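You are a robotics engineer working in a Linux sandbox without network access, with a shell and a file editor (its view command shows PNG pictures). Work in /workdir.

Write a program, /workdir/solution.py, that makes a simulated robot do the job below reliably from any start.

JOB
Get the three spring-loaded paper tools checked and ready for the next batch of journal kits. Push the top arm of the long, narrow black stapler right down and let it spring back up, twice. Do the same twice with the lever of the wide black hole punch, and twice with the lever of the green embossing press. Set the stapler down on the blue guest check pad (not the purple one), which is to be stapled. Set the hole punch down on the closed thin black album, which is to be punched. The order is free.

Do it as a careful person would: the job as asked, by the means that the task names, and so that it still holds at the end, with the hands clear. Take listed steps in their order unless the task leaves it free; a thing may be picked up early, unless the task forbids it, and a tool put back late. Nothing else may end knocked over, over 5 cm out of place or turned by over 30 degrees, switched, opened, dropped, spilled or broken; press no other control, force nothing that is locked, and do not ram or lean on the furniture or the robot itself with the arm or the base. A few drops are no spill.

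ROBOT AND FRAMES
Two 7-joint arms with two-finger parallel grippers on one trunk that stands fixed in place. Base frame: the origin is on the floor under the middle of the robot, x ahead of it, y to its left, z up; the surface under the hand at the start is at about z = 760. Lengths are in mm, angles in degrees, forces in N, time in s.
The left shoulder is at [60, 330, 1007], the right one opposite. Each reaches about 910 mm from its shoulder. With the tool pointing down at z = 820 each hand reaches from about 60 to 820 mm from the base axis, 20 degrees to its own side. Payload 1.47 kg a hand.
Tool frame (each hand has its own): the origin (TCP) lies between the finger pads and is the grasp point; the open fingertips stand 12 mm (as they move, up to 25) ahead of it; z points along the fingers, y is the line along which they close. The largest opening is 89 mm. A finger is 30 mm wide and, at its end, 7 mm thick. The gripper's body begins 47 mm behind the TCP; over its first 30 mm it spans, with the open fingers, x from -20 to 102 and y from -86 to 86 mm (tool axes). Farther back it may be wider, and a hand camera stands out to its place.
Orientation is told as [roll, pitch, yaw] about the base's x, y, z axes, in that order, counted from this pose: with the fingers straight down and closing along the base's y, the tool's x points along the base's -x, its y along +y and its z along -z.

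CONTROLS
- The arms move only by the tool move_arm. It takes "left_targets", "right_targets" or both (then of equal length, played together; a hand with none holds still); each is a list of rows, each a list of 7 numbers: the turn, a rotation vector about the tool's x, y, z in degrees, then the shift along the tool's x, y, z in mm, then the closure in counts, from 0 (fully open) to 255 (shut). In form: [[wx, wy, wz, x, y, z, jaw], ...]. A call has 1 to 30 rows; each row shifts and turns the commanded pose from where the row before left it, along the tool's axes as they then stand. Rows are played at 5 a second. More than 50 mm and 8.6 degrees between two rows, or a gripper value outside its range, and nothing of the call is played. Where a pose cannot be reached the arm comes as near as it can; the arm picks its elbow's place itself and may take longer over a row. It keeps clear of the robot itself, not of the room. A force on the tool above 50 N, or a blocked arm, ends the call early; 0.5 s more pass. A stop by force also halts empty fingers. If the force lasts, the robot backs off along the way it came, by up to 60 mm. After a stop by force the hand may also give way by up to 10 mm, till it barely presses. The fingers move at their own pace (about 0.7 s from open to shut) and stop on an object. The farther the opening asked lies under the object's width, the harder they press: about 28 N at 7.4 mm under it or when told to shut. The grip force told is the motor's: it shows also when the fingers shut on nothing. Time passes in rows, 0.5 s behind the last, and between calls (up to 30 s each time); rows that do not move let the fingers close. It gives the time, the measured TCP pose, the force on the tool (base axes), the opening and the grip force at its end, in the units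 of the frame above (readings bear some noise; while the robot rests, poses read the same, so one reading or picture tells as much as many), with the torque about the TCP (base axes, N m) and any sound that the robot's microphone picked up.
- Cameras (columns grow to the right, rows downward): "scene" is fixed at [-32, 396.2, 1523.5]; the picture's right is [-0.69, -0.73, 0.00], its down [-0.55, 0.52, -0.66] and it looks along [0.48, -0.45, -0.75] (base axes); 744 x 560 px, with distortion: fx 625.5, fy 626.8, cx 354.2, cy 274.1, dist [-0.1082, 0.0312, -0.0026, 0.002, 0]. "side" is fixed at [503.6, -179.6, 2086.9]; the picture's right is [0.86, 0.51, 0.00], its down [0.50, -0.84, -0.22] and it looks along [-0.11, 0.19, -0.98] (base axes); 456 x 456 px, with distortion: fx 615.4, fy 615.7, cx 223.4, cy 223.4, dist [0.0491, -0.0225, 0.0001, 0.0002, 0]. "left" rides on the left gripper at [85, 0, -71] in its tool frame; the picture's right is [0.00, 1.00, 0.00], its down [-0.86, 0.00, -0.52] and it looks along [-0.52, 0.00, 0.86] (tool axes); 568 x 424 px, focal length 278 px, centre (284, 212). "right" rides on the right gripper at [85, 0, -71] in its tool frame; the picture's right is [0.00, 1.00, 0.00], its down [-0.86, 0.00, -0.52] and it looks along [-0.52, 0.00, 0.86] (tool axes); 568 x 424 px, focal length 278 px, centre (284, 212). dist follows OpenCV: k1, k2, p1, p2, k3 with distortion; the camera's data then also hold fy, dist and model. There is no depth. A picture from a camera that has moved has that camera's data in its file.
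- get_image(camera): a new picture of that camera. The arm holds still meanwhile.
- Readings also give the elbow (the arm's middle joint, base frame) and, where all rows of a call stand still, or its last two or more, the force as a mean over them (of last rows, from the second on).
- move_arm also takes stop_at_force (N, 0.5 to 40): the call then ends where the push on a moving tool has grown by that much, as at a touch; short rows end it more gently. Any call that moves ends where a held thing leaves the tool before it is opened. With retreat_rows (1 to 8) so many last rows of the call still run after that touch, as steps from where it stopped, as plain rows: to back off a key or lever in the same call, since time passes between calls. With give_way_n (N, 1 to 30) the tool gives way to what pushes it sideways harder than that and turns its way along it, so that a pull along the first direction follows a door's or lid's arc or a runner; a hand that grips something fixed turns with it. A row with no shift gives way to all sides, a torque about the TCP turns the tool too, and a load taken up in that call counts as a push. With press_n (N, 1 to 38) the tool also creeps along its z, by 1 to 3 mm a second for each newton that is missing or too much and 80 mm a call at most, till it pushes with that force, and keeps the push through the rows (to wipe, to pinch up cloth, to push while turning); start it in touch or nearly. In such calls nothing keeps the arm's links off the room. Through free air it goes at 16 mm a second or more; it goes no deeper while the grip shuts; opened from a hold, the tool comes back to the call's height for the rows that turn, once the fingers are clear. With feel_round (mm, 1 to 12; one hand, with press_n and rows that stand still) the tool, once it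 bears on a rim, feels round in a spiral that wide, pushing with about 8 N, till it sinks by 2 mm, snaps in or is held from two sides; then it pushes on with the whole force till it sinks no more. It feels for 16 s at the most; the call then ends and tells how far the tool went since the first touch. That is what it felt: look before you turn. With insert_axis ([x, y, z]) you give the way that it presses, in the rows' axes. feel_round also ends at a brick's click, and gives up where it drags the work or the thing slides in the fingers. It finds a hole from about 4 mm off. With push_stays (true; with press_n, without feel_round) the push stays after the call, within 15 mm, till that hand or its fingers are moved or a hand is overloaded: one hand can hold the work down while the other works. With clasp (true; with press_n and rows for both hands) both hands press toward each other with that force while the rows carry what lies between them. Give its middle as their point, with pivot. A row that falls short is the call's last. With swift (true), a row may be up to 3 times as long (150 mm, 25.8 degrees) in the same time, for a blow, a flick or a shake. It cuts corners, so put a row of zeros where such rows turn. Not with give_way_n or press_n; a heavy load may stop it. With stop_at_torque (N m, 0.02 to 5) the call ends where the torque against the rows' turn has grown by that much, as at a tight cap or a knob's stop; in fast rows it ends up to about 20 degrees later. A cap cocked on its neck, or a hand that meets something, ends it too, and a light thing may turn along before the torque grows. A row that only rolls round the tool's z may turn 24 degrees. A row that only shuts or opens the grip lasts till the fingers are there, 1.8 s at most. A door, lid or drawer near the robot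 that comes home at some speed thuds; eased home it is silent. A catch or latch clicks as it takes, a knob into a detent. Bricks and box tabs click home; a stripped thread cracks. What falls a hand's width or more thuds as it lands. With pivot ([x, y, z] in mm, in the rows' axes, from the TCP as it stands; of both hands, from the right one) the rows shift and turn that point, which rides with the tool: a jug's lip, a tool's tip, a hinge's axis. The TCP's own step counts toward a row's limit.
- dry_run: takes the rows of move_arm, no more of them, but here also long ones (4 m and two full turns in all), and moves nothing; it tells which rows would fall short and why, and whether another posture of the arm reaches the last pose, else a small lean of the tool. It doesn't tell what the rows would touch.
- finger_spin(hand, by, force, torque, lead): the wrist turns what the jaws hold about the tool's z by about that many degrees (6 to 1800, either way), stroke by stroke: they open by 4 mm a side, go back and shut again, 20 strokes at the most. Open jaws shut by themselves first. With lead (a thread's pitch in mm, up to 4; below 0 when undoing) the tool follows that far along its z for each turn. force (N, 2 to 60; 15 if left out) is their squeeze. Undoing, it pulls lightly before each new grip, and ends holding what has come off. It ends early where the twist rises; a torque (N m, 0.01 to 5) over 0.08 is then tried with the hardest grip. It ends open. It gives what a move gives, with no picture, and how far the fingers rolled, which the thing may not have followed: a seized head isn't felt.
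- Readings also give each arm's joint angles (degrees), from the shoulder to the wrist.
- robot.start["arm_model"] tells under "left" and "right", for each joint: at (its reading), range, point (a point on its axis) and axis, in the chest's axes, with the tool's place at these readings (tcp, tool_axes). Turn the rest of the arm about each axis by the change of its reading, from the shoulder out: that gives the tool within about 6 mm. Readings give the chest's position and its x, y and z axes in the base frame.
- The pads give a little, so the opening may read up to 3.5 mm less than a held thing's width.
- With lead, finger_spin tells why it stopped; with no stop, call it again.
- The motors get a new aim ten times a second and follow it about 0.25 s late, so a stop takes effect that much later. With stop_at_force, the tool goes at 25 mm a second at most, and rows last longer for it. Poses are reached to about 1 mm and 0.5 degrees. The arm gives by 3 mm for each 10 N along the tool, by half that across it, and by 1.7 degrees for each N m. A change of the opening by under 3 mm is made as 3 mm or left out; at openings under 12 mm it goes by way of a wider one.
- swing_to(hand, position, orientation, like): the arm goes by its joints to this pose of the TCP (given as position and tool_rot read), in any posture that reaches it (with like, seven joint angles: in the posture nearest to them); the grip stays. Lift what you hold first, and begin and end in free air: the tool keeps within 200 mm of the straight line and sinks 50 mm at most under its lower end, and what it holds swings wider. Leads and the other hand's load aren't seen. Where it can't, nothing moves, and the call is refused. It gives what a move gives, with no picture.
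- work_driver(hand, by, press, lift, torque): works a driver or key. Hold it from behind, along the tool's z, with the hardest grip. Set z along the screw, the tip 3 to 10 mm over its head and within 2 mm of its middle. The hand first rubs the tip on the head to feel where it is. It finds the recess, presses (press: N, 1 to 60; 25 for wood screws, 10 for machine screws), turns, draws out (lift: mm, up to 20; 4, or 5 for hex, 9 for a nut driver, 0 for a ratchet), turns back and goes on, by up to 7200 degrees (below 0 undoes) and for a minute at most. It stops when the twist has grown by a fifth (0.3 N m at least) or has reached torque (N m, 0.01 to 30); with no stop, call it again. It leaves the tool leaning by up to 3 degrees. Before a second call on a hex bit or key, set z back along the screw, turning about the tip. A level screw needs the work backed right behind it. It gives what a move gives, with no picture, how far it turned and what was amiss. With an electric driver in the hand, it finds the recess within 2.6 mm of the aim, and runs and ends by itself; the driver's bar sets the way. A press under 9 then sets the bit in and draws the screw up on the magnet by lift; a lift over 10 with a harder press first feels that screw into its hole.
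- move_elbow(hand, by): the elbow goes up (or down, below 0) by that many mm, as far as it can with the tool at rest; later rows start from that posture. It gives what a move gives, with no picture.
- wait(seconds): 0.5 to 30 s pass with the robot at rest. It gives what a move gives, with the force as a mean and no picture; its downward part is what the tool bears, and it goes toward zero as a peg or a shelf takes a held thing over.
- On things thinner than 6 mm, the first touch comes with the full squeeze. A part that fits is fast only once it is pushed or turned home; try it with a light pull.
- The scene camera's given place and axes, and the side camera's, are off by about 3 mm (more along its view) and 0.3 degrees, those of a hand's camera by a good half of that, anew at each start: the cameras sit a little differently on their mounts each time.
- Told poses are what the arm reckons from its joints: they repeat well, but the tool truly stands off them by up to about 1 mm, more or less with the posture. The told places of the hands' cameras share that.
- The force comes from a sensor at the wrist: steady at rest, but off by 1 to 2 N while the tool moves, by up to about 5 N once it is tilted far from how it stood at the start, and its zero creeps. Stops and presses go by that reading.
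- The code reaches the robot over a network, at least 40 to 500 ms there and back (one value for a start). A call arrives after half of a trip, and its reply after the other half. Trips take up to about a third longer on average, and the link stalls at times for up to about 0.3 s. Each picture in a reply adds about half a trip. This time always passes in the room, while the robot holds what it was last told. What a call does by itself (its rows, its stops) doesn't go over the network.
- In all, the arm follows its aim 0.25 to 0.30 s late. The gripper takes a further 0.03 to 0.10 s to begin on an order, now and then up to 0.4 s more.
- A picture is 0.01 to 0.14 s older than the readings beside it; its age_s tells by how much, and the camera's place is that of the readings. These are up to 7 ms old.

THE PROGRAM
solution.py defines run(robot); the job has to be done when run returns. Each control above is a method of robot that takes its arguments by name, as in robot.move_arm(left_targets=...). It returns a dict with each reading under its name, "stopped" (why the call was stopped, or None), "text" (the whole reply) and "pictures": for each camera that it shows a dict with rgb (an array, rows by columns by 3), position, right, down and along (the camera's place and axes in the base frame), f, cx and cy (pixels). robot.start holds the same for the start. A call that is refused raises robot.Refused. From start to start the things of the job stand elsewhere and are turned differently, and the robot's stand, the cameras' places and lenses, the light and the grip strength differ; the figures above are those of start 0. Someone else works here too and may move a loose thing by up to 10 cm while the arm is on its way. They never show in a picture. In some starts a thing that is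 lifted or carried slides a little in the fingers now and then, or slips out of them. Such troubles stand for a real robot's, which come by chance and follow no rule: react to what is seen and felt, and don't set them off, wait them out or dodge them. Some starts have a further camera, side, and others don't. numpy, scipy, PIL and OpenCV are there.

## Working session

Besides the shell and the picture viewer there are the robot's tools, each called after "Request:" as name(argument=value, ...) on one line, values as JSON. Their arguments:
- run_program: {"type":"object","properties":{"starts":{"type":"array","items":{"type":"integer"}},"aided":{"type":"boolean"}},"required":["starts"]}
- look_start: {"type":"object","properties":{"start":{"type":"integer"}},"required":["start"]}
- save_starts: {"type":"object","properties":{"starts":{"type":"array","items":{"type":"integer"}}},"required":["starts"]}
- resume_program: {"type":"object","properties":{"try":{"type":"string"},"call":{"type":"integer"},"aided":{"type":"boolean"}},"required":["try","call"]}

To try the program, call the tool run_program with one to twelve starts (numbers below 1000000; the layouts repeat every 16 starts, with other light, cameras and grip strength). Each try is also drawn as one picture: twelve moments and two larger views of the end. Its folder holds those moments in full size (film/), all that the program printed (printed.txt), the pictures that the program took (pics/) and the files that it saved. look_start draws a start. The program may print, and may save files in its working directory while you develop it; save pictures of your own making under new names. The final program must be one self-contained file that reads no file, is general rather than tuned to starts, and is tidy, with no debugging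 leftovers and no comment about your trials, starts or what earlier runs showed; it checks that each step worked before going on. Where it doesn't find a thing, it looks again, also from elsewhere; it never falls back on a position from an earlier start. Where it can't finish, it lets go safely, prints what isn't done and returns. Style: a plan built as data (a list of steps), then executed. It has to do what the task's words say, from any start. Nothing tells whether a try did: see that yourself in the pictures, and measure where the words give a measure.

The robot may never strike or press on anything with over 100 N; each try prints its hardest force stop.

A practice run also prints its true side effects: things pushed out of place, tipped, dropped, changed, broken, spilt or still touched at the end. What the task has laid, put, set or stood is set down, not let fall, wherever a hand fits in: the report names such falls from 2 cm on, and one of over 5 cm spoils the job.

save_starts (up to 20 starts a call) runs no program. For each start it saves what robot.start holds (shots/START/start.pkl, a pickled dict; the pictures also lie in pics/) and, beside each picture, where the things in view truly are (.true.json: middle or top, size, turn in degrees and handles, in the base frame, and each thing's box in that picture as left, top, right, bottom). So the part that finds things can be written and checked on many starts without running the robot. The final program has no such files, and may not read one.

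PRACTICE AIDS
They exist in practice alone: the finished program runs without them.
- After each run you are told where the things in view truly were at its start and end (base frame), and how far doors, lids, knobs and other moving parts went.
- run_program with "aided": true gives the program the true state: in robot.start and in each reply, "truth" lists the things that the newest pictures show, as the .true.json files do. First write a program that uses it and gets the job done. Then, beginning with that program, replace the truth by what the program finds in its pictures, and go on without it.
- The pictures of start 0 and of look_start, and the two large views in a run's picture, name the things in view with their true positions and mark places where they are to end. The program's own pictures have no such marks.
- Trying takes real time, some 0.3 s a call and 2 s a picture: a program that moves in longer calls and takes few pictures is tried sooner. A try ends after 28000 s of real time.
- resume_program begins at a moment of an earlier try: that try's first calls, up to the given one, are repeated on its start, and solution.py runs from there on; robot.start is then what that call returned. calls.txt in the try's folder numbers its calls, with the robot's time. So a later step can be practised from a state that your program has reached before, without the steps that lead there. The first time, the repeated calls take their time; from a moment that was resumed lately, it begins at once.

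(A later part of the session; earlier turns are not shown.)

```bash
cd /workdir; cat src/g_steps.py; cat dev/hook.py; cat dev/build.sh
```

```text
def first_workable(choices, number, begin):
    """Begin with the first choice that is in reach; later attempts at a step prefer other choices."""
    skip = number // 2 % max(len(choices), 1)
    for choice in choices[skip:] + choices[:skip]:
        try:
            return begin(choice)
        except OutOfReach:
            continue
    raise OutOfReach("no hand gets there")


# ---------------------------------------------------------------- working a lever

@dataclass(frozen=True, eq=False)
class Lever:
    thing: Thing
    spot: tuple          # x and y, in the thing's axes, where the fingertips press
    across: float        # the heading that lays the fingertips across the lever
    top: float           # height of the spot at rest
    bottom: float        # height of the fingertips with the lever at its stop
    spring: float        # the spring's force there

    def pose(self, place, heading, height):
        """The pose that has the shut fingertips over the spot at this height."""
        return place.to_base([*self.spot, height + 24.0]), place.axes @ tool_axes(heading, 0.0)


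@dataclass(frozen=True)
class WorkLever:
    """Push a lever right down and let it spring back, so many times."""
    lever: Lever
    times: int

    def __str__(self):
        return f"work the lever of the {self.lever.thing.name} {self.times} times"

    def holds(self, cell):
        return cell.strokes[self.lever.thing] >= self.times

    def attempt(self, cell, number):
        lever, thing = self.lever, self.lever.thing
        if number or thing not in cell.places:
            cell.locate(thing)
        hand, heading = first_workable(self.choices(cell), number, lambda choice: self.approach(cell, *choice))
        place = cell.look_closely(hand, thing)
        cell.openings[hand] = 0.0
        cell.go(hand, [lever.pose(place, heading, max(SAFE_Z - place.z, lever.top + 30))], step=25.0)
        cell.go(hand, [lever.pose(place, heading, lever.top + 20)], guard=6.0, rest=3)
        while not self.holds(cell):
            place = cell.look_closely(hand, thing)
            self.stroke(cell, hand, lambda height: lever.pose(place, heading, height))

    def choices(self, cell):
        """Hands with their headings and postures for the strokes, the best first."""
        lever, place = self.lever, cell.places[self.lever.thing]
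        dots, choices = dotted(gripper_parts(0.0)), []
        for (hand, model), heading in itertools.product(cell.models.items(), (lever.across, lever.across + 180)):
            pose = lever.pose(place, heading, lever.bottom)
            crowded = clearance(dots @ pose[1].T + pose[0], cell.obstacles(lever.thing)) < 5
            for strain, joints in model.postures(pose)[:1]:
                track = model.follow(joints, line(pose, overhead(pose)))
                if track:
                    cost = strain + 5 * crowded + np.linalg.norm(pose[0] - model.shoulder) / 500
                    choices.append((cost, hand, heading, track[-1]))
        return [choice[1:] for choice in sorted(choices, key=lambda choice: choice[0])]

    def approach(self, cell, hand, heading, posture):
        lowest = self.lever.pose(cell.places[self.lever.thing], heading, self.lever.bottom)
        cell.bring_overhead(hand, lowest, posture, JAW_SPAN)
        cell.check_reach(hand, [lowest])
        return hand, heading

    def stroke(self, cell, hand, pose_at):
        """Ease the lever down until it is felt at its stop, then let it up."""
        lever = self.lever
        free, floor = cell.push(hand), pose_at(0.0)[0][2]
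        aim, missing = lever.bottom, lever.spring + 5
        way = [pose_at(aim + 5 - GIVE * lever.spring)]
        for _ in range(4):
            aim -= GIVE * (missing + 3)
            way = way + line(way[-1], pose_at(aim), step=1.8)
            cell.go(hand, way, guard=lever.spring + 22, rest=3)
            missing = lever.spring + 5 - (cell.push(hand) - free)
            height, way = cell.pose(hand)[0][2] - floor, way[-1:]
            if missing <= 0 or height < lever.bottom - 6:
                break
        if missing > 0 or abs(height - lever.bottom) > 6:
            cell.forget(lever.thing)
            raise StepFailed(f"the lever of the {lever.thing.name} was not felt at its stop")
        if not any(self.feels_raised(cell, hand, pose_at) for _ in range(2)):
            cell.forget(lever.thing)
            raise StepFailed(f"the lever of the {lever.thing.name} was not felt to spring back")
        cell.strokes[lever.thing] += 1

    def feels_raised(self, cell, hand, pose_at):
        """Whether the lever presses against the fingers near its top; ends clear of it."""
        cell.go(hand, [pose_at(self.lever.top - 8)], step=6.0, rest=4)
        touching = cell.push(hand)
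        cell.go(hand, [pose_at(self.lever.top + 20)], step=8.0, rest=4)
        return touching - cell.push(hand) > 0.5


# ---------------------------------------------------------------- setting a thing on another

@dataclass(frozen=True)
class SetOn:
    """Carry a load to the middle of a support and set it down there."""
    load: Load
    support: Thing

    def __str__(self):
        return f"set the {self.load.thing.name} on the {self.support.name}"

    def holds(self, cell):
        """Whether the load was last seen standing flat near the middle of the support."""
        if self.load.thing not in cell.places or self.support not in cell.places:
            return False
        offset = cell.places[self.support].to_local(cell.places[self.load.thing].origin)
        return bool((np.abs(offset) < 0.22 * np.array(self.support.size))[:2].all())

    def attempt(self, cell, number):
        thing = self.load.thing
        cell.locate(thing, self.support)
        if self.holds(cell):
            return
        carries = plan_carries(cell.models, self.load, cell.places[thing], self.goals(cell), cell.obstacles(thing))
        transfer = first_workable([Transfer(cell, self, carry) for carry in carries], number, Transfer.approach)
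        try:
            transfer.take()
            transfer.bring()
        finally:
            transfer.let_go()
        cell.locate(thing, self.support)
        if not self.holds(cell):
            raise StepFailed(f"the {thing.name} is not seen on the {self.support.name}")

    def goals(self, cell):
        return {angle: (seat(self.support, cell.places[self.support], angle), cost)
                for angle, cost in self.load.turns}


class Transfer:
    """One try at a SetOn step, with one hand and one grip."""

    def __init__(self, cell, step, carry):
        self.cell, self.step, self.carry = cell, step, carry
        self.load, self.thing, self.hand, self.grip = step.load, step.load.thing, carry.hand, carry.grip
        self.legs = []           # what is left of the load's way, in short pieces
        self.empty_push = 0.0

    def approach(self):
        """Bring the open hand to where it enters the grip, looking at the load on the way."""
        cell, hand, grip = self.cell, self.hand, self.grip
        cell.bring_overhead(hand, grip.entry_pose(cell.places[self.thing]), self.carry.posture, grip.opening)
        place = cell.look_closely(hand, self.thing)
        entry = grip.entry_pose(place)
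        self.plan_way(place, [entry, grip.pose(place)])
        cell.go(hand, [shifted(entry, max(SAFE_Z + 25 - entry[0][2], 0) * UP)], step=25.0)
        cell.go(hand, [grip.entry_pose(cell.look_closely(hand, self.thing))], guard=6.0)
        cell.look_closely(hand, self.thing)
        return self

    def plan_way(self, start, way_in=()):
        """Find a clear way for the load, from the start to above the support, that the arm can follow."""
        cell, hand, grip, model = self.cell, self.hand, self.grip, self.cell.models[self.hand]
        track = model.follow(cell.joints(hand), line(cell.pose(hand), grip.pose(start)))
        goals, obstacles = self.step.goals(cell), cell.obstacles(self.thing)
        for angle in sorted(goals, key=lambda angle: abs(wrap(angle - self.carry.angle)))[:3]:
            goal = goals[angle][0]
            if track and hand_fits(grip, goal, obstacles):
                places = clear_route(model, track[-1], self.load, grip, start, goal, obstacles)[0]
                if places:
                    marks = [*places[::4], places[-1], goal]
                    cell.check_reach(hand, [*way_in, *map(grip.pose, marks), grip.entry_pose(goal)])
                    self.legs = [places[first:first + 2] for first in range(0, len(places), 2)]
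                    return
        raise OutOfReach(f"there is no clear way for the {self.thing.name}")

    def weight(self):
        """The weight that hangs on the hand; below zero where the hand presses down."""
        return self.empty_push - self.cell.push(self.hand)

    def check_grip(self, trouble):
        if abs(self.cell.width(self.hand) - self.grip.width) > 6:
            raise StepFailed(f"the {self.thing.name} {trouble}")

    def take(self):
        """Close the fingers on the load and lift it, checking its width and its weight."""
        cell, hand, place = self.cell, self.hand, self.cell.places[self.thing]
        cell.go(hand, [self.grip.entry_pose(place), self.grip.pose(place)], guard=7.0, rest=3)
        self.empty_push = cell.push(hand)
        cell.set_jaws(hand, 0.0)
        self.check_grip("is not between the fingers")
        self.shift([replace(place, z=place.z + 22)], guard=self.load.weight + 8)

    def shift(self, places, guard):
        """Move the load through some places and check that it hangs free in the fingers."""
        stopped = self.cell.move(self.hand, map(self.grip.pose, places), guard=guard, rest=3)
        self.cell.places[self.thing] = places[0 if stopped else -1]
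        self.check_grip("slipped out of the fingers")
        if stopped or self.weight() < 0.6 * self.load.weight:
            raise StepFailed(f"the {self.thing.name} does not hang free")

    def bring(self):
        """Carry the load over the support, following the support if that has been moved meanwhile."""
        cell, support = self.cell, self.step.support
        for _ in range(4):
            aimed_at = cell.places[support]
            while self.legs and cell.places[support].distance(aimed_at) < 10:
                before = cell.force(self.hand)
                self.shift(self.legs.pop(0), guard=5.0)
                if np.linalg.norm(cell.force(self.hand) - before) > 1.3:
                    raise StepFailed(f"the {self.thing.name} touches something on its way")
                if len(self.legs) in (0, 4):
                    cell.find(support, cell.views([*cell.fixed_cameras, *HANDS]))
            if cell.places[support].distance(aimed_at) < 10:
                return
            self.plan_way(replace(cell.places[self.thing], z=support.size[2] + cell.places[support].z))

    def lower(self):
        """Lower the load until its weight is borne; above its seat, until it is pressed flat."""
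        cell, hand = self.cell, self.hand
        seated, lowest = (level + self.grip.point[2] for level in (cell.places[self.thing].z, DESK_Z - 1))
        cell.move(hand, [shifted(cell.aims[hand], min(seated + 4 - cell.aims[hand][0][2], 0) * UP)],
                  guard=self.weight() + 4, rest=3)
        for _ in range(20):
            height = cell.pose(hand)[0][2]
            if self.weight() < (-0.5 if height < seated + 1.5 else -3.5) or height < lowest:
                return
            cell.move(hand, [shifted(cell.aims[hand], -1.8 * UP)], rest=3)

    def let_go(self):
        """Set down whatever hangs on the hand, open it, and take it out the way it came in."""
        cell, hand, grip = self.cell, self.hand, self.grip
        cell.places[self.thing] = settled(self.thing, cell.places[self.thing], cell.supports(self.thing))
        if cell.openings[hand] == 0 and self.weight() > 0.6:
            self.lower()
        cell.set_jaws(hand, grip.opening)
        tcp, tool = cell.aims[hand]
        way_out = tool @ grip.axes.T @ grip.entry
        cell.move(hand, [(tcp + 1.3 * way_out, tool)], guard=8.0)


# ---------------------------------------------------------------- the job

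PLAN = [
    WorkLever(Lever(STAPLER, spot=(-55.0, 0.0), across=90.0, top=61.0, bottom=41.0, spring=4.0), times=2),
    WorkLever(Lever(PUNCH, spot=(0.0, -34.0), across=0.0, top=74.0, bottom=52.5, spring=14.0), times=2),
    WorkLever(Lever(PRESS, spot=(0.0, -57.0), across=0.0, top=94.0, bottom=66.5, spring=8.0), times=2),
    SetOn(PUNCH_LOAD, ALBUM),
    SetOn(STAPLER_LOAD, PAD),
]
PASSES = 3       # a step that is blocked at first may work once the others are done
ATTEMPTS = 3     # at each step in each pass


def run(robot):
    cell, troubles = Cell(robot), {}
    for passed, step, attempt in itertools.product(range(PASSES), PLAN, range(ATTEMPTS)):
        if step.holds(cell):
            continue
        try:
            step.attempt(cell, passed * ATTEMPTS + attempt)
        except (StepFailed, robot.Refused) as trouble:
            troubles[step] = trouble
            print(f"{step}: {trouble}")
    cell.park()
    for step in PLAN:
        print(f"done: {step}" if step.holds(cell) else f"NOT DONE: {step} ({troubles.get(step, 'undone since')})")


# ================= dev hook (not part of the final file)
import pickle as _pk, time as _tm
np.set_printoptions(precision=1, suppress=True, linewidth=200)
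_LOG = []; _T = {}; _OUT = []
import builtins as _bi, io as _io
def print(*a, **k):
    f = _io.StringIO(); _bi.print(*a, file=f, **k); t = f.getvalue(); _OUT.append(t)
    if not t.startswith('  ') and not t.startswith('done'): _bi.print(t, end='')
def _note(rep):
    for t in rep.get('truth', None) or []:
        n = t['name']
        if n == 'guest check pad':
            if t['centre'][2] < 768: continue
            n = 'blue guest check pad'
        _T[n] = t
def _held(rep, h):
    out = ' '.join(l for l in rep['text'].splitlines() if 'sound' in l.lower() or 'heard' in l.lower())
    if rep[h+'_position'][2] < 900 and rep[h+'_width'] > 1:
        c = [t for t in rep.get('truth', None) or [] if t['name'] in ('stapler', 'hole punch') and np.linalg.norm(np.subtract(t['centre'], rep[h+'_position'])) < 110]
        for t in c: out += f" | {t['name'][:2]} {np.array(t['centre'])} y{t['yaw']:.0f} t{t['tilt']} f{t['foot_top_z'][0]:.0f}"
    return out
class _Spy:
    def __init__(s, r): s.r = r; s.start = r.start; s.Refused = r.Refused; s.last = r.start; _note(r.start)
    def __getattr__(s, name):
        f = getattr(s.r, name)
        def g(**kw):
            try: rep = f(**kw)
            except s.r.Refused as e:
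                print('  REFUSED', name, e); raise
            _note(rep)
            if name == 'get_image':
                c = kw['camera']; rd = {k: v for k, v in s.last.items() if k not in ('pictures', 'truth', 'arm_model')}
                _LOG.append((c, rep['pictures'][c], rd, dict(_T)))
            elif name == 'dry_run':
                if 'every row' not in rep['text']: print('  DRY', rep['text'][:400])
            else:
                s.last = rep
                h = kw.get('hand') or ('left' if 'left_targets' in kw else 'right')
                print(f"  {rep['time_s']:6.1f} {name[:5]} {h[0]} n={len(kw.get(h+'_targets', []))} p={np.array(rep[h+'_position'])} F={np.array(rep[h+'_ft_force'])} T={rep[h+'_wrist_torque']} w={rep[h+'_width']}", np.array(rep[h+'_joint angles']).round() if name == 'swing_to' else '', rep['stopped'] or '', _held(rep, h))
            return rep
        return g
_search = search
def search(thing, views, area, z, *a, **k):
    r = _search(thing, views, area, z, *a, **k)
    t = _T.get(thing.name)
    r = sorted(r, key=lambda q: -q.score)
    if r:
        b = r[0]; p = b.place
        others = [q.score for q in r if q.place.distance(p) > 12 or abs(wrap(q.place.yaw - p.yaw, thing.period)) > 10]
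        err = f"err {p.x-t['centre'][0]:.1f},{p.y-t['centre'][1]:.1f},{wrap(p.yaw-t['yaw'],thing.period):.1f}" if t else ''
        print(f"  see#{len(_LOG)} {thing.name[:9]} v{len(views)} ({p.x:.0f},{p.y:.0f},{p.z:.0f},{p.yaw:.0f}) {b.score:.2f}/{max(others+[0]):.2f} {err}")
    else: print('  see', thing.name, 'none')
    return r
_run = run
def run(robot):
    try:
        spy = _Spy(robot); _run(spy)
    finally:
        open('dev.txt', 'w').write(''.join(_OUT))
        _pk.dump(({k: v for k, v in robot.start.items() if k != 'pictures'}, _LOG), open('log.pkl', 'wb'))
#!/bin/bash
# build.sh: dev/sol.py (clean) and solution.py (clean + dev hook + optional extra file)
cd /workdir; cat src/*.py > dev/sol.py; cat dev/sol.py dev/hook.py $1 > solution.py
```

```bash
cd /workdir; grep -n -i -B14 -A22 "not felt" runs/012_start39/dev.txt | cut -c1-220
```

```text
18-    56.5 move_ l n=8 p=[563.6 189.7 865.1] F=[0.1 0.1 0. ] T=[-0.03, 0.01, -0.01] w=0.0   
19-  see#9 stapler v1 (559,134,760,-96) 0.80/0.50 err -0.2,4.8,-0.7
20-    60.9 move_ l n=9 p=[565.2 190.  824.1] F=[-1.5  3.3  7.6] T=[0.09, 0.05, -0.01] w=0.0   heard: thud
21-    62.9 move_ l n=6 p=[565.4 189.8 824. ] F=[-3.4  4.1 11.1] T=[0.05, 0.08, -0.02] w=0.0   
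22-    65.3 move_ l n=8 p=[564.4 188.  837.2] F=[-1.  -0.3  1.2] T=[-0.01, 0.02, -0.01] w=0.0   
23-    67.7 move_ l n=8 p=[564.1 188.8 864.7] F=[-0.2 -0.3 -0.1] T=[0.03, -0.04, -0.01] w=0.0   
24-    69.6 move_ l n=5 p=[563.5 188.4 979. ] F=[ 0.2  0.  -0.6] T=[0.0, 0.03, -0.01] w=0.0   
25-    73.5 swing l n=0 p=[392.3  76.2 980.5] F=[ 0.1 -0.1 -0.1] T=[0.01, 0.0, -0.01] w=0.0 [  35.  -10.    2.  126.    0.   64. -140.]  
26-    75.4 move_ l n=3 p=[392.1  76.7 980.3] F=[ 0.1 -0.2 -0.1] T=[0.02, 0.01, -0.01] w=88.9   
27-  see#10 hole punc v1 (394,44,760,-178) 0.79/0.33 err 0.5,2.3,-0.1
28-    77.7 move_ l n=3 p=[392.3  78.7 908.2] F=[ 0.2 -0.1 -0.3] T=[0.01, 0.02, 0.01] w=0.0   
29-    80.3 move_ l n=4 p=[391.5  78.4 877.4] F=[ 0.1  0.  -0.2] T=[-0.01, 0.01, 0.01] w=0.0   
30-  see#11 hole punc v1 (395,46,760,-177) 0.73/0.37 err 1.8,3.9,1.0
31-    85.0 move_ l n=10 p=[392.   80.1 826.4] F=[ 0.1  0.  -0.2] T=[0.0, 0.01, 0.01] w=0.0   
32:work the lever of the hole punch 2 times: the lever of the hole punch was not felt at its stop
33-    87.2 move_ l n=7 p=[392.3  80.3 979.8] F=[ 0.  -0.1 -0.4] T=[0.01, -0.01, -0.01] w=0.0   
34-    89.8 swing l n=0 p=[ 380.2  450.5 1130.2] F=[ 0.2  0.2 -0.2] T=[-0.08, 0.02, -0.07] w=0.0 [ -46.  -27.  -10.  133.   54.   94. -111.]  
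35-    91.8 move_ l n=3 p=[ 380.3  450.3 1130.1] F=[ 0.2  0.1 -0.3] T=[-0.1, 0.01, -0.06] w=88.9   
36-  see#15 black alb v4 (678,-135,760,88) 0.99/0.43 err 1.6,-0.8,-0.2
37-  see#15 blue gues v4 (732,-0,768,-125) 0.81/0.60 err 1.6,-3.4,0.8
38-  see#15 embossing v4 (484,-280,760,-90) 0.66/0.36 err -0.8,-0.5,0.0
39-  see#15 stapler v4 (560,128,760,-96) 0.89/0.69 err 0.3,-1.2,0.3
40-   100.1 swing l n=0 p=[ 344.4  190.4 1140. ] F=[-0.2 -0.1 -0.5] T=[-0.02, -0.05, 0.01] w=88.9 [ 44. -57.  -1. 144. -29.  65.  49.]  
41-   104.2 swing r n=0 p=[ 345.4 -190.1 1139.9] F=[-0.3 -1.5 -0.6] T=[0.19, -0.06, 0.17] w=88.9 [ 44. -56.  -1. 144. -29.  66.  49.]  
42-   109.0 swing r n=0 p=[ 380.1 -450.2 1130.1] F=[-0.5 -0.3  0.4] T=[-0.02, 0.09, 0.05] w=88.9 [ -43.  -27.  -12.  133.   54.   93. -110.]  
43-   113.2 swing l n=0 p=[ 380.2  450.4 1130.1] F=[-0.2  0.1 -0.2] T=[-0.09, -0.02, 0.0] w=88.9 [ -46.  -27.  -10.  133.   54.   94. -111.]  
44-  see#21 hole punc v6 (412,138,760,-174) 0.76/0.45 err 1.4,0.0,0.0
45-   124.9 swing l n=0 p=[409.2 171.5 979.9] F=[ 0.  -0.2 -0.3] T=[0.02, -0.01, -0.01] w=88.9 [ 14. -17.   9. 132.   3.  65.  28.]  
46-  see#22 hole punc v1 (409,140,760,-174) 0.86/0.42 err -1.9,1.6,0.0
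47-   127.1 move_ l n=3 p=[405.6 173.8 908.9] F=[ 0.1 -0.2 -0.2] T=[0.01, 0.02, 0.01] w=0.0   
48-   129.7 move_ l n=4 p=[405.1 174.  878.2] F=[ 0.2 -0.1 -0.4] T=[0.0, 0.02, 0.0] w=0.0   
49-  see#23 hole punc v1 (408,140,760,-174) 0.70/0.42 err -2.9,2.0,-0.2
50-   134.4 move_ l n=10 p=[406.3 175.3 836.7] F=[-5.5  7.4 22.2] T=[0.18, 0.34, -0.09] w=0.0   heard: thud
51-   136.8 move_ l n=8 p=[404.9 172.6 852.1] F=[ 0.5 -2.3  3. ] T=[-0.01, -0.08, 0.0] w=0.0   
52-   139.2 move_ l n=8 p=[403.9 174.3 878.5] F=[ 0.  -0.1 -0.5] T=[0.0, 0.0, -0.01] w=0.0   
53-  see#24 hole punc v1 (408,140,760,-174) 0.69/0.43 err -2.6,1.7,-0.5
54-   143.9 move_ l n=10 p=[406.4 175.  836.5] F=[-4.5  7.1 19.5] T=[0.12, 0.29, -0.08] w=0.0   heard: thud
```

```bash
cd /workdir; grep -n -i -B16 -A14 "not where" runs/012_start32/dev.txt | cut -c1-220; head -30 runs/012_start32/dev.txt | cut -c1-200
```

```text
18-  see#9 stapler v1 (367,237,760,-138) 0.99/0.50 err -0.9,-3.6,0.0
19-    51.9 move_ l n=9 p=[410.2 275.2 825. ] F=[-1.8  2.2 10.8] T=[0.16, 0.13, -0.03] w=0.0   heard: thud
20-    53.8 move_ l n=7 p=[408.5 274.  837.7] F=[-0.6 -0.3  1.1] T=[0.03, 0.07, 0.0] w=0.0   
21-    56.0 move_ l n=8 p=[408.4 273.9 864.9] F=[ 0.  -0.3 -0.5] T=[0.04, 0.0, 0.0] w=0.0   
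22-    57.8 move_ l n=5 p=[407.6 274.  979.8] F=[ 0.  -0.2  0.1] T=[0.03, 0.01, 0.0] w=0.0   
23-    60.0 swing l n=0 p=[351.9  50.6 979.8] F=[ 0.  -0.6 -0.3] T=[0.09, 0.01, 0.0] w=0.0 [ 40. -13.   4. 128.   1.  65. -64.]  
24-    62.6 move_ l n=3 p=[351.8  49.5 979.7] F=[ 0.  -0.7 -0.4] T=[0.11, 0.01, 0.0] w=88.9   
25-  see#10 hole punc v1 (318,62,760,73) 0.91/0.45 err -2.9,0.1,-0.4
26-    64.2 move_ l n=3 p=[350.5  51.1 909.1] F=[-0.2 -0.2  0. ] T=[0.03, -0.03, 0.0] w=0.0   
27-    66.6 move_ l n=4 p=[350.3  50.6 878.2] F=[-0.3 -0.4 -0.4] T=[0.06, -0.04, 0.0] w=0.0   
28-  see#11 hole punc v1 (319,62,760,73) 0.97/0.50 err -1.6,-0.2,-0.4
29-    70.9 move_ l n=10 p=[358.4  48.5 835.8] F=[ 4.7  2.1 13.8] T=[0.04, -0.07, 0.03] w=0.0   heard: thud
30-    72.7 move_ l n=6 p=[358.4  48.4 835.8] F=[ 2.   4.6 20.6] T=[0.06, 0.02, 0.01] w=0.0   
31-    75.1 move_ l n=9 p=[352.8  49.3 852.4] F=[-0.3  0.   4.3] T=[-0.03, -0.03, -0.01] w=0.0   
32-    77.3 move_ l n=8 p=[351.6  49.8 877.9] F=[ 0.  -0.5 -0.2] T=[0.07, 0.0, 0.0] w=0.0   
33-  see#12 hole punc v1 (299,13,760,78) 0.84/0.33 err -1.8,-1.2,-0.7
34:work the lever of the hole punch 2 times: the hole punch is not where it was seen
35-    79.3 move_ l n=5 p=[351.1  50.5 980. ] F=[-0.2 -0.4 -0.4] T=[0.06, -0.02, 0.0] w=0.0   
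36-    81.7 swing l n=0 p=[ 379.9  450.5 1130.2] F=[0.5 0.8 0.1] T=[-0.05, 0.05, -0.13] w=0.0 [ -46.  -27.  -10.  133.   54.   94. -111.]  
37-    83.5 move_ l n=3 p=[ 380.2  450.3 1130. ] F=[0.5 0.9 0. ] T=[-0.05, 0.05, -0.12] w=88.9   
38-  see#16 black alb v4 (575,-86,760,88) 1.05/0.44 err -0.9,-2.1,-0.4
39-  see#16 blue gues v4 (630,50,768,-125) 0.90/0.60 err -0.1,-2.5,0.8
40-  see#16 embossing v4 (383,-232,760,-90) 0.73/0.46 err -2.4,-2.5,0.0
41-  see#16 hole punc v4 (299,12,760,79) 0.80/0.46 err -1.8,-2.4,0.0
42-  see#16 stapler v4 (367,239,760,-138) 0.89/0.69 err -0.9,-1.6,0.0
43-    90.2 swing l n=0 p=[332.1   4.8 979.8] F=[-0.1 -0.4 -0.5] T=[0.06, 0.0, 0.01] w=88.9 [ 44.  -9.   5. 124.   1.  64. -52.]  
44-  see#17 hole punc v1 (298,14,760,79) 0.87/0.48 err -3.1,-0.1,-0.3
45-    91.8 move_ l n=3 p=[331.2   6.8 909.3] F=[-0.1 -1.   0.3] T=[0.13, -0.02, 0.0] w=0.0   
46-    94.2 move_ l n=4 p=[331.4   7.1 878.3] F=[-0.3 -0.2 -0.3] T=[0.03, -0.04, 0.01] w=0.0   
47-  see#18 hole punc v1 (299,13,760,78) 0.99/0.49 err -1.5,-0.6,-0.6
48-    98.5 move_ l n=10 p=[338.7   4.8 836.3] F=[ 4.8  3.7 16.6] T=[0.39, -0.16, -0.05] w=0.0   heard: thud
     4.7 swing l n=0 p=[ 344.7  189.3 1139.6] F=[0.5 0.2 0.7] T=[-0.03, 0.15, -0.04] w=88.9 [ 44. -56.  -1. 144. -29.  65.  49.]  
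     9.2 swing r n=0 p=[ 345.  -189.6 1139.5] F=[ 0.2  0.4 -0.3] T=[-0.03, 0.0, 0.0] w=88.9 [ 44. -56.  -1. 144. -29.  66.  49.]  
    13.3 swing r n=0 p=[ 380.  -450.5 1129.6] F=[-0.2  0.3 -0.1] T=[-0.02, -0.03, -0.02] w=88.9 [ -43.  -27.  -12.  133.   54.   93. -111.]  
    17.3 swing l n=0 p=[ 380.1  449.9 1130.2] F=[0.5 1.  0.7] T=[0.0, 0.1, -0.13] w=88.9 [ -46.  -27.  -10.  133.   54.   94. -111.]  
  see#6 black alb v6 (576,-85,760,88) 0.95/0.49 err -0.1,-1.4,-0.4
  see#6 blue gues v6 (630,50,768,-126) 0.81/0.60 err -0.1,-2.5,0.0
  see#6 embossing v6 (384,-232,760,-90) 0.63/0.46 err -0.5,-2.5,0.0
  see#6 hole punc v6 (319,59,760,73) 0.72/0.47 err -1.6,-2.6,-0.4
  see#6 stapler v6 (367,239,760,-138) 0.78/0.66 err -0.6,-1.6,0.0
    35.2 swing l n=0 p=[408.1 276.1 980.1] F=[ 0.2 -0.5  0.1] T=[0.06, 0.04, 0.0] w=88.9 [  5. -23.   3. 138.   1.  66. -40.]  
  see#7 stapler v1 (367,237,760,-138) 1.00/0.58 err -1.4,-3.6,0.0
    36.7 move_ l n=3 p=[407.2 273.9 909.1] F=[ 0.2 -0.2  0.2] T=[0.03, 0.03, 0.0] w=0.0   
    39.7 move_ l n=5 p=[407.4 274.  864.6] F=[0.3 0.1 0.1] T=[-0.01, 0.05, 0.01] w=0.0   
  see#8 stapler v1 (367,237,760,-138) 0.98/0.48 err -0.6,-3.6,0.0
    43.7 move_ l n=9 p=[410.5 275.1 825.1] F=[-0.5  2.7 10.5] T=[0.05, 0.07, -0.02] w=0.0   heard: thud
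    45.7 move_ l n=7 p=[408.5 274.3 837.5] F=[-0.2 -1.   1.1] T=[0.03, -0.02, 0.0] w=0.0   
    47.9 move_ l n=8 p=[409.  274.4 864.8] F=[ 0.3 -0.3 -0.3] T=[0.06, 0.04, 0.0] w=0.0   
  see#9 stapler v1 (367,237,760,-138) 0.99/0.50 err -0.9,-3.6,0.0
    51.9 move_ l n=9 p=[410.2 275.2 825. ] F=[-1.8  2.2 10.8] T=[0.16, 0.13, -0.03] w=0.0   heard: thud
    53.8 move_ l n=7 p=[408.5 274.  837.7] F=[-0.6 -0.3  1.1] T=[0.03, 0.07, 0.0] w=0.0   
    56.0 move_ l n=8 p=[408.4 273.9 864.9] F=[ 0.  -0.3 -0.5] T=[0.04, 0.0, 0.0] w=0.0   
    57.8 move_ l n=5 p=[407.6 274.  979.8] F=[ 0.  -0.2  0.1] T=[0.03, 0.01, 0.0] w=0.0   
    60.0 swing l n=0 p=[351.9  50.6 979.8] F=[ 0.  -0.6 -0.3] T=[0.09, 0.01, 0.0] w=0.0 [ 40. -13.   4. 128.   1.  65. -64.]  
    62.6 move_ l n=3 p=[351.8  49.5 979.7] F=[ 0.  -0.7 -0.4] T=[0.11, 0.01, 0.0] w=88.9   
  see#10 hole punc v1 (318,62,760,73) 0.91/0.45 err -2.9,0.1,-0.4
    64.2 move_ l n=3 p=[350.5  51.1 909.1] F=[-0.2 -0.2  0. ] T=[0.03, -0.03, 0.0] w=0.0   
    66.6 move_ l n=4 p=[350.3  50.6 878.2] F=[-0.3 -0.4 -0.4] T=[0.06, -0.04, 0.0] w=0.0   
  see#11 hole punc v1 (319,62,760,73) 0.97/0.50 err -1.6,-0.2,-0.4
    70.9 move_ l n=10 p=[358.4  48.5 835.8] F=[ 4.7  2.1 13.8] T=[0.04, -0.07, 0.03] w=0.0   heard: thud
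    72.7 move_ l n=6 p=[358.4  48.4 835.8] F=[ 2.   4.6 20.6] T=[0.06, 0.02, 0.01] w=0.0   
```

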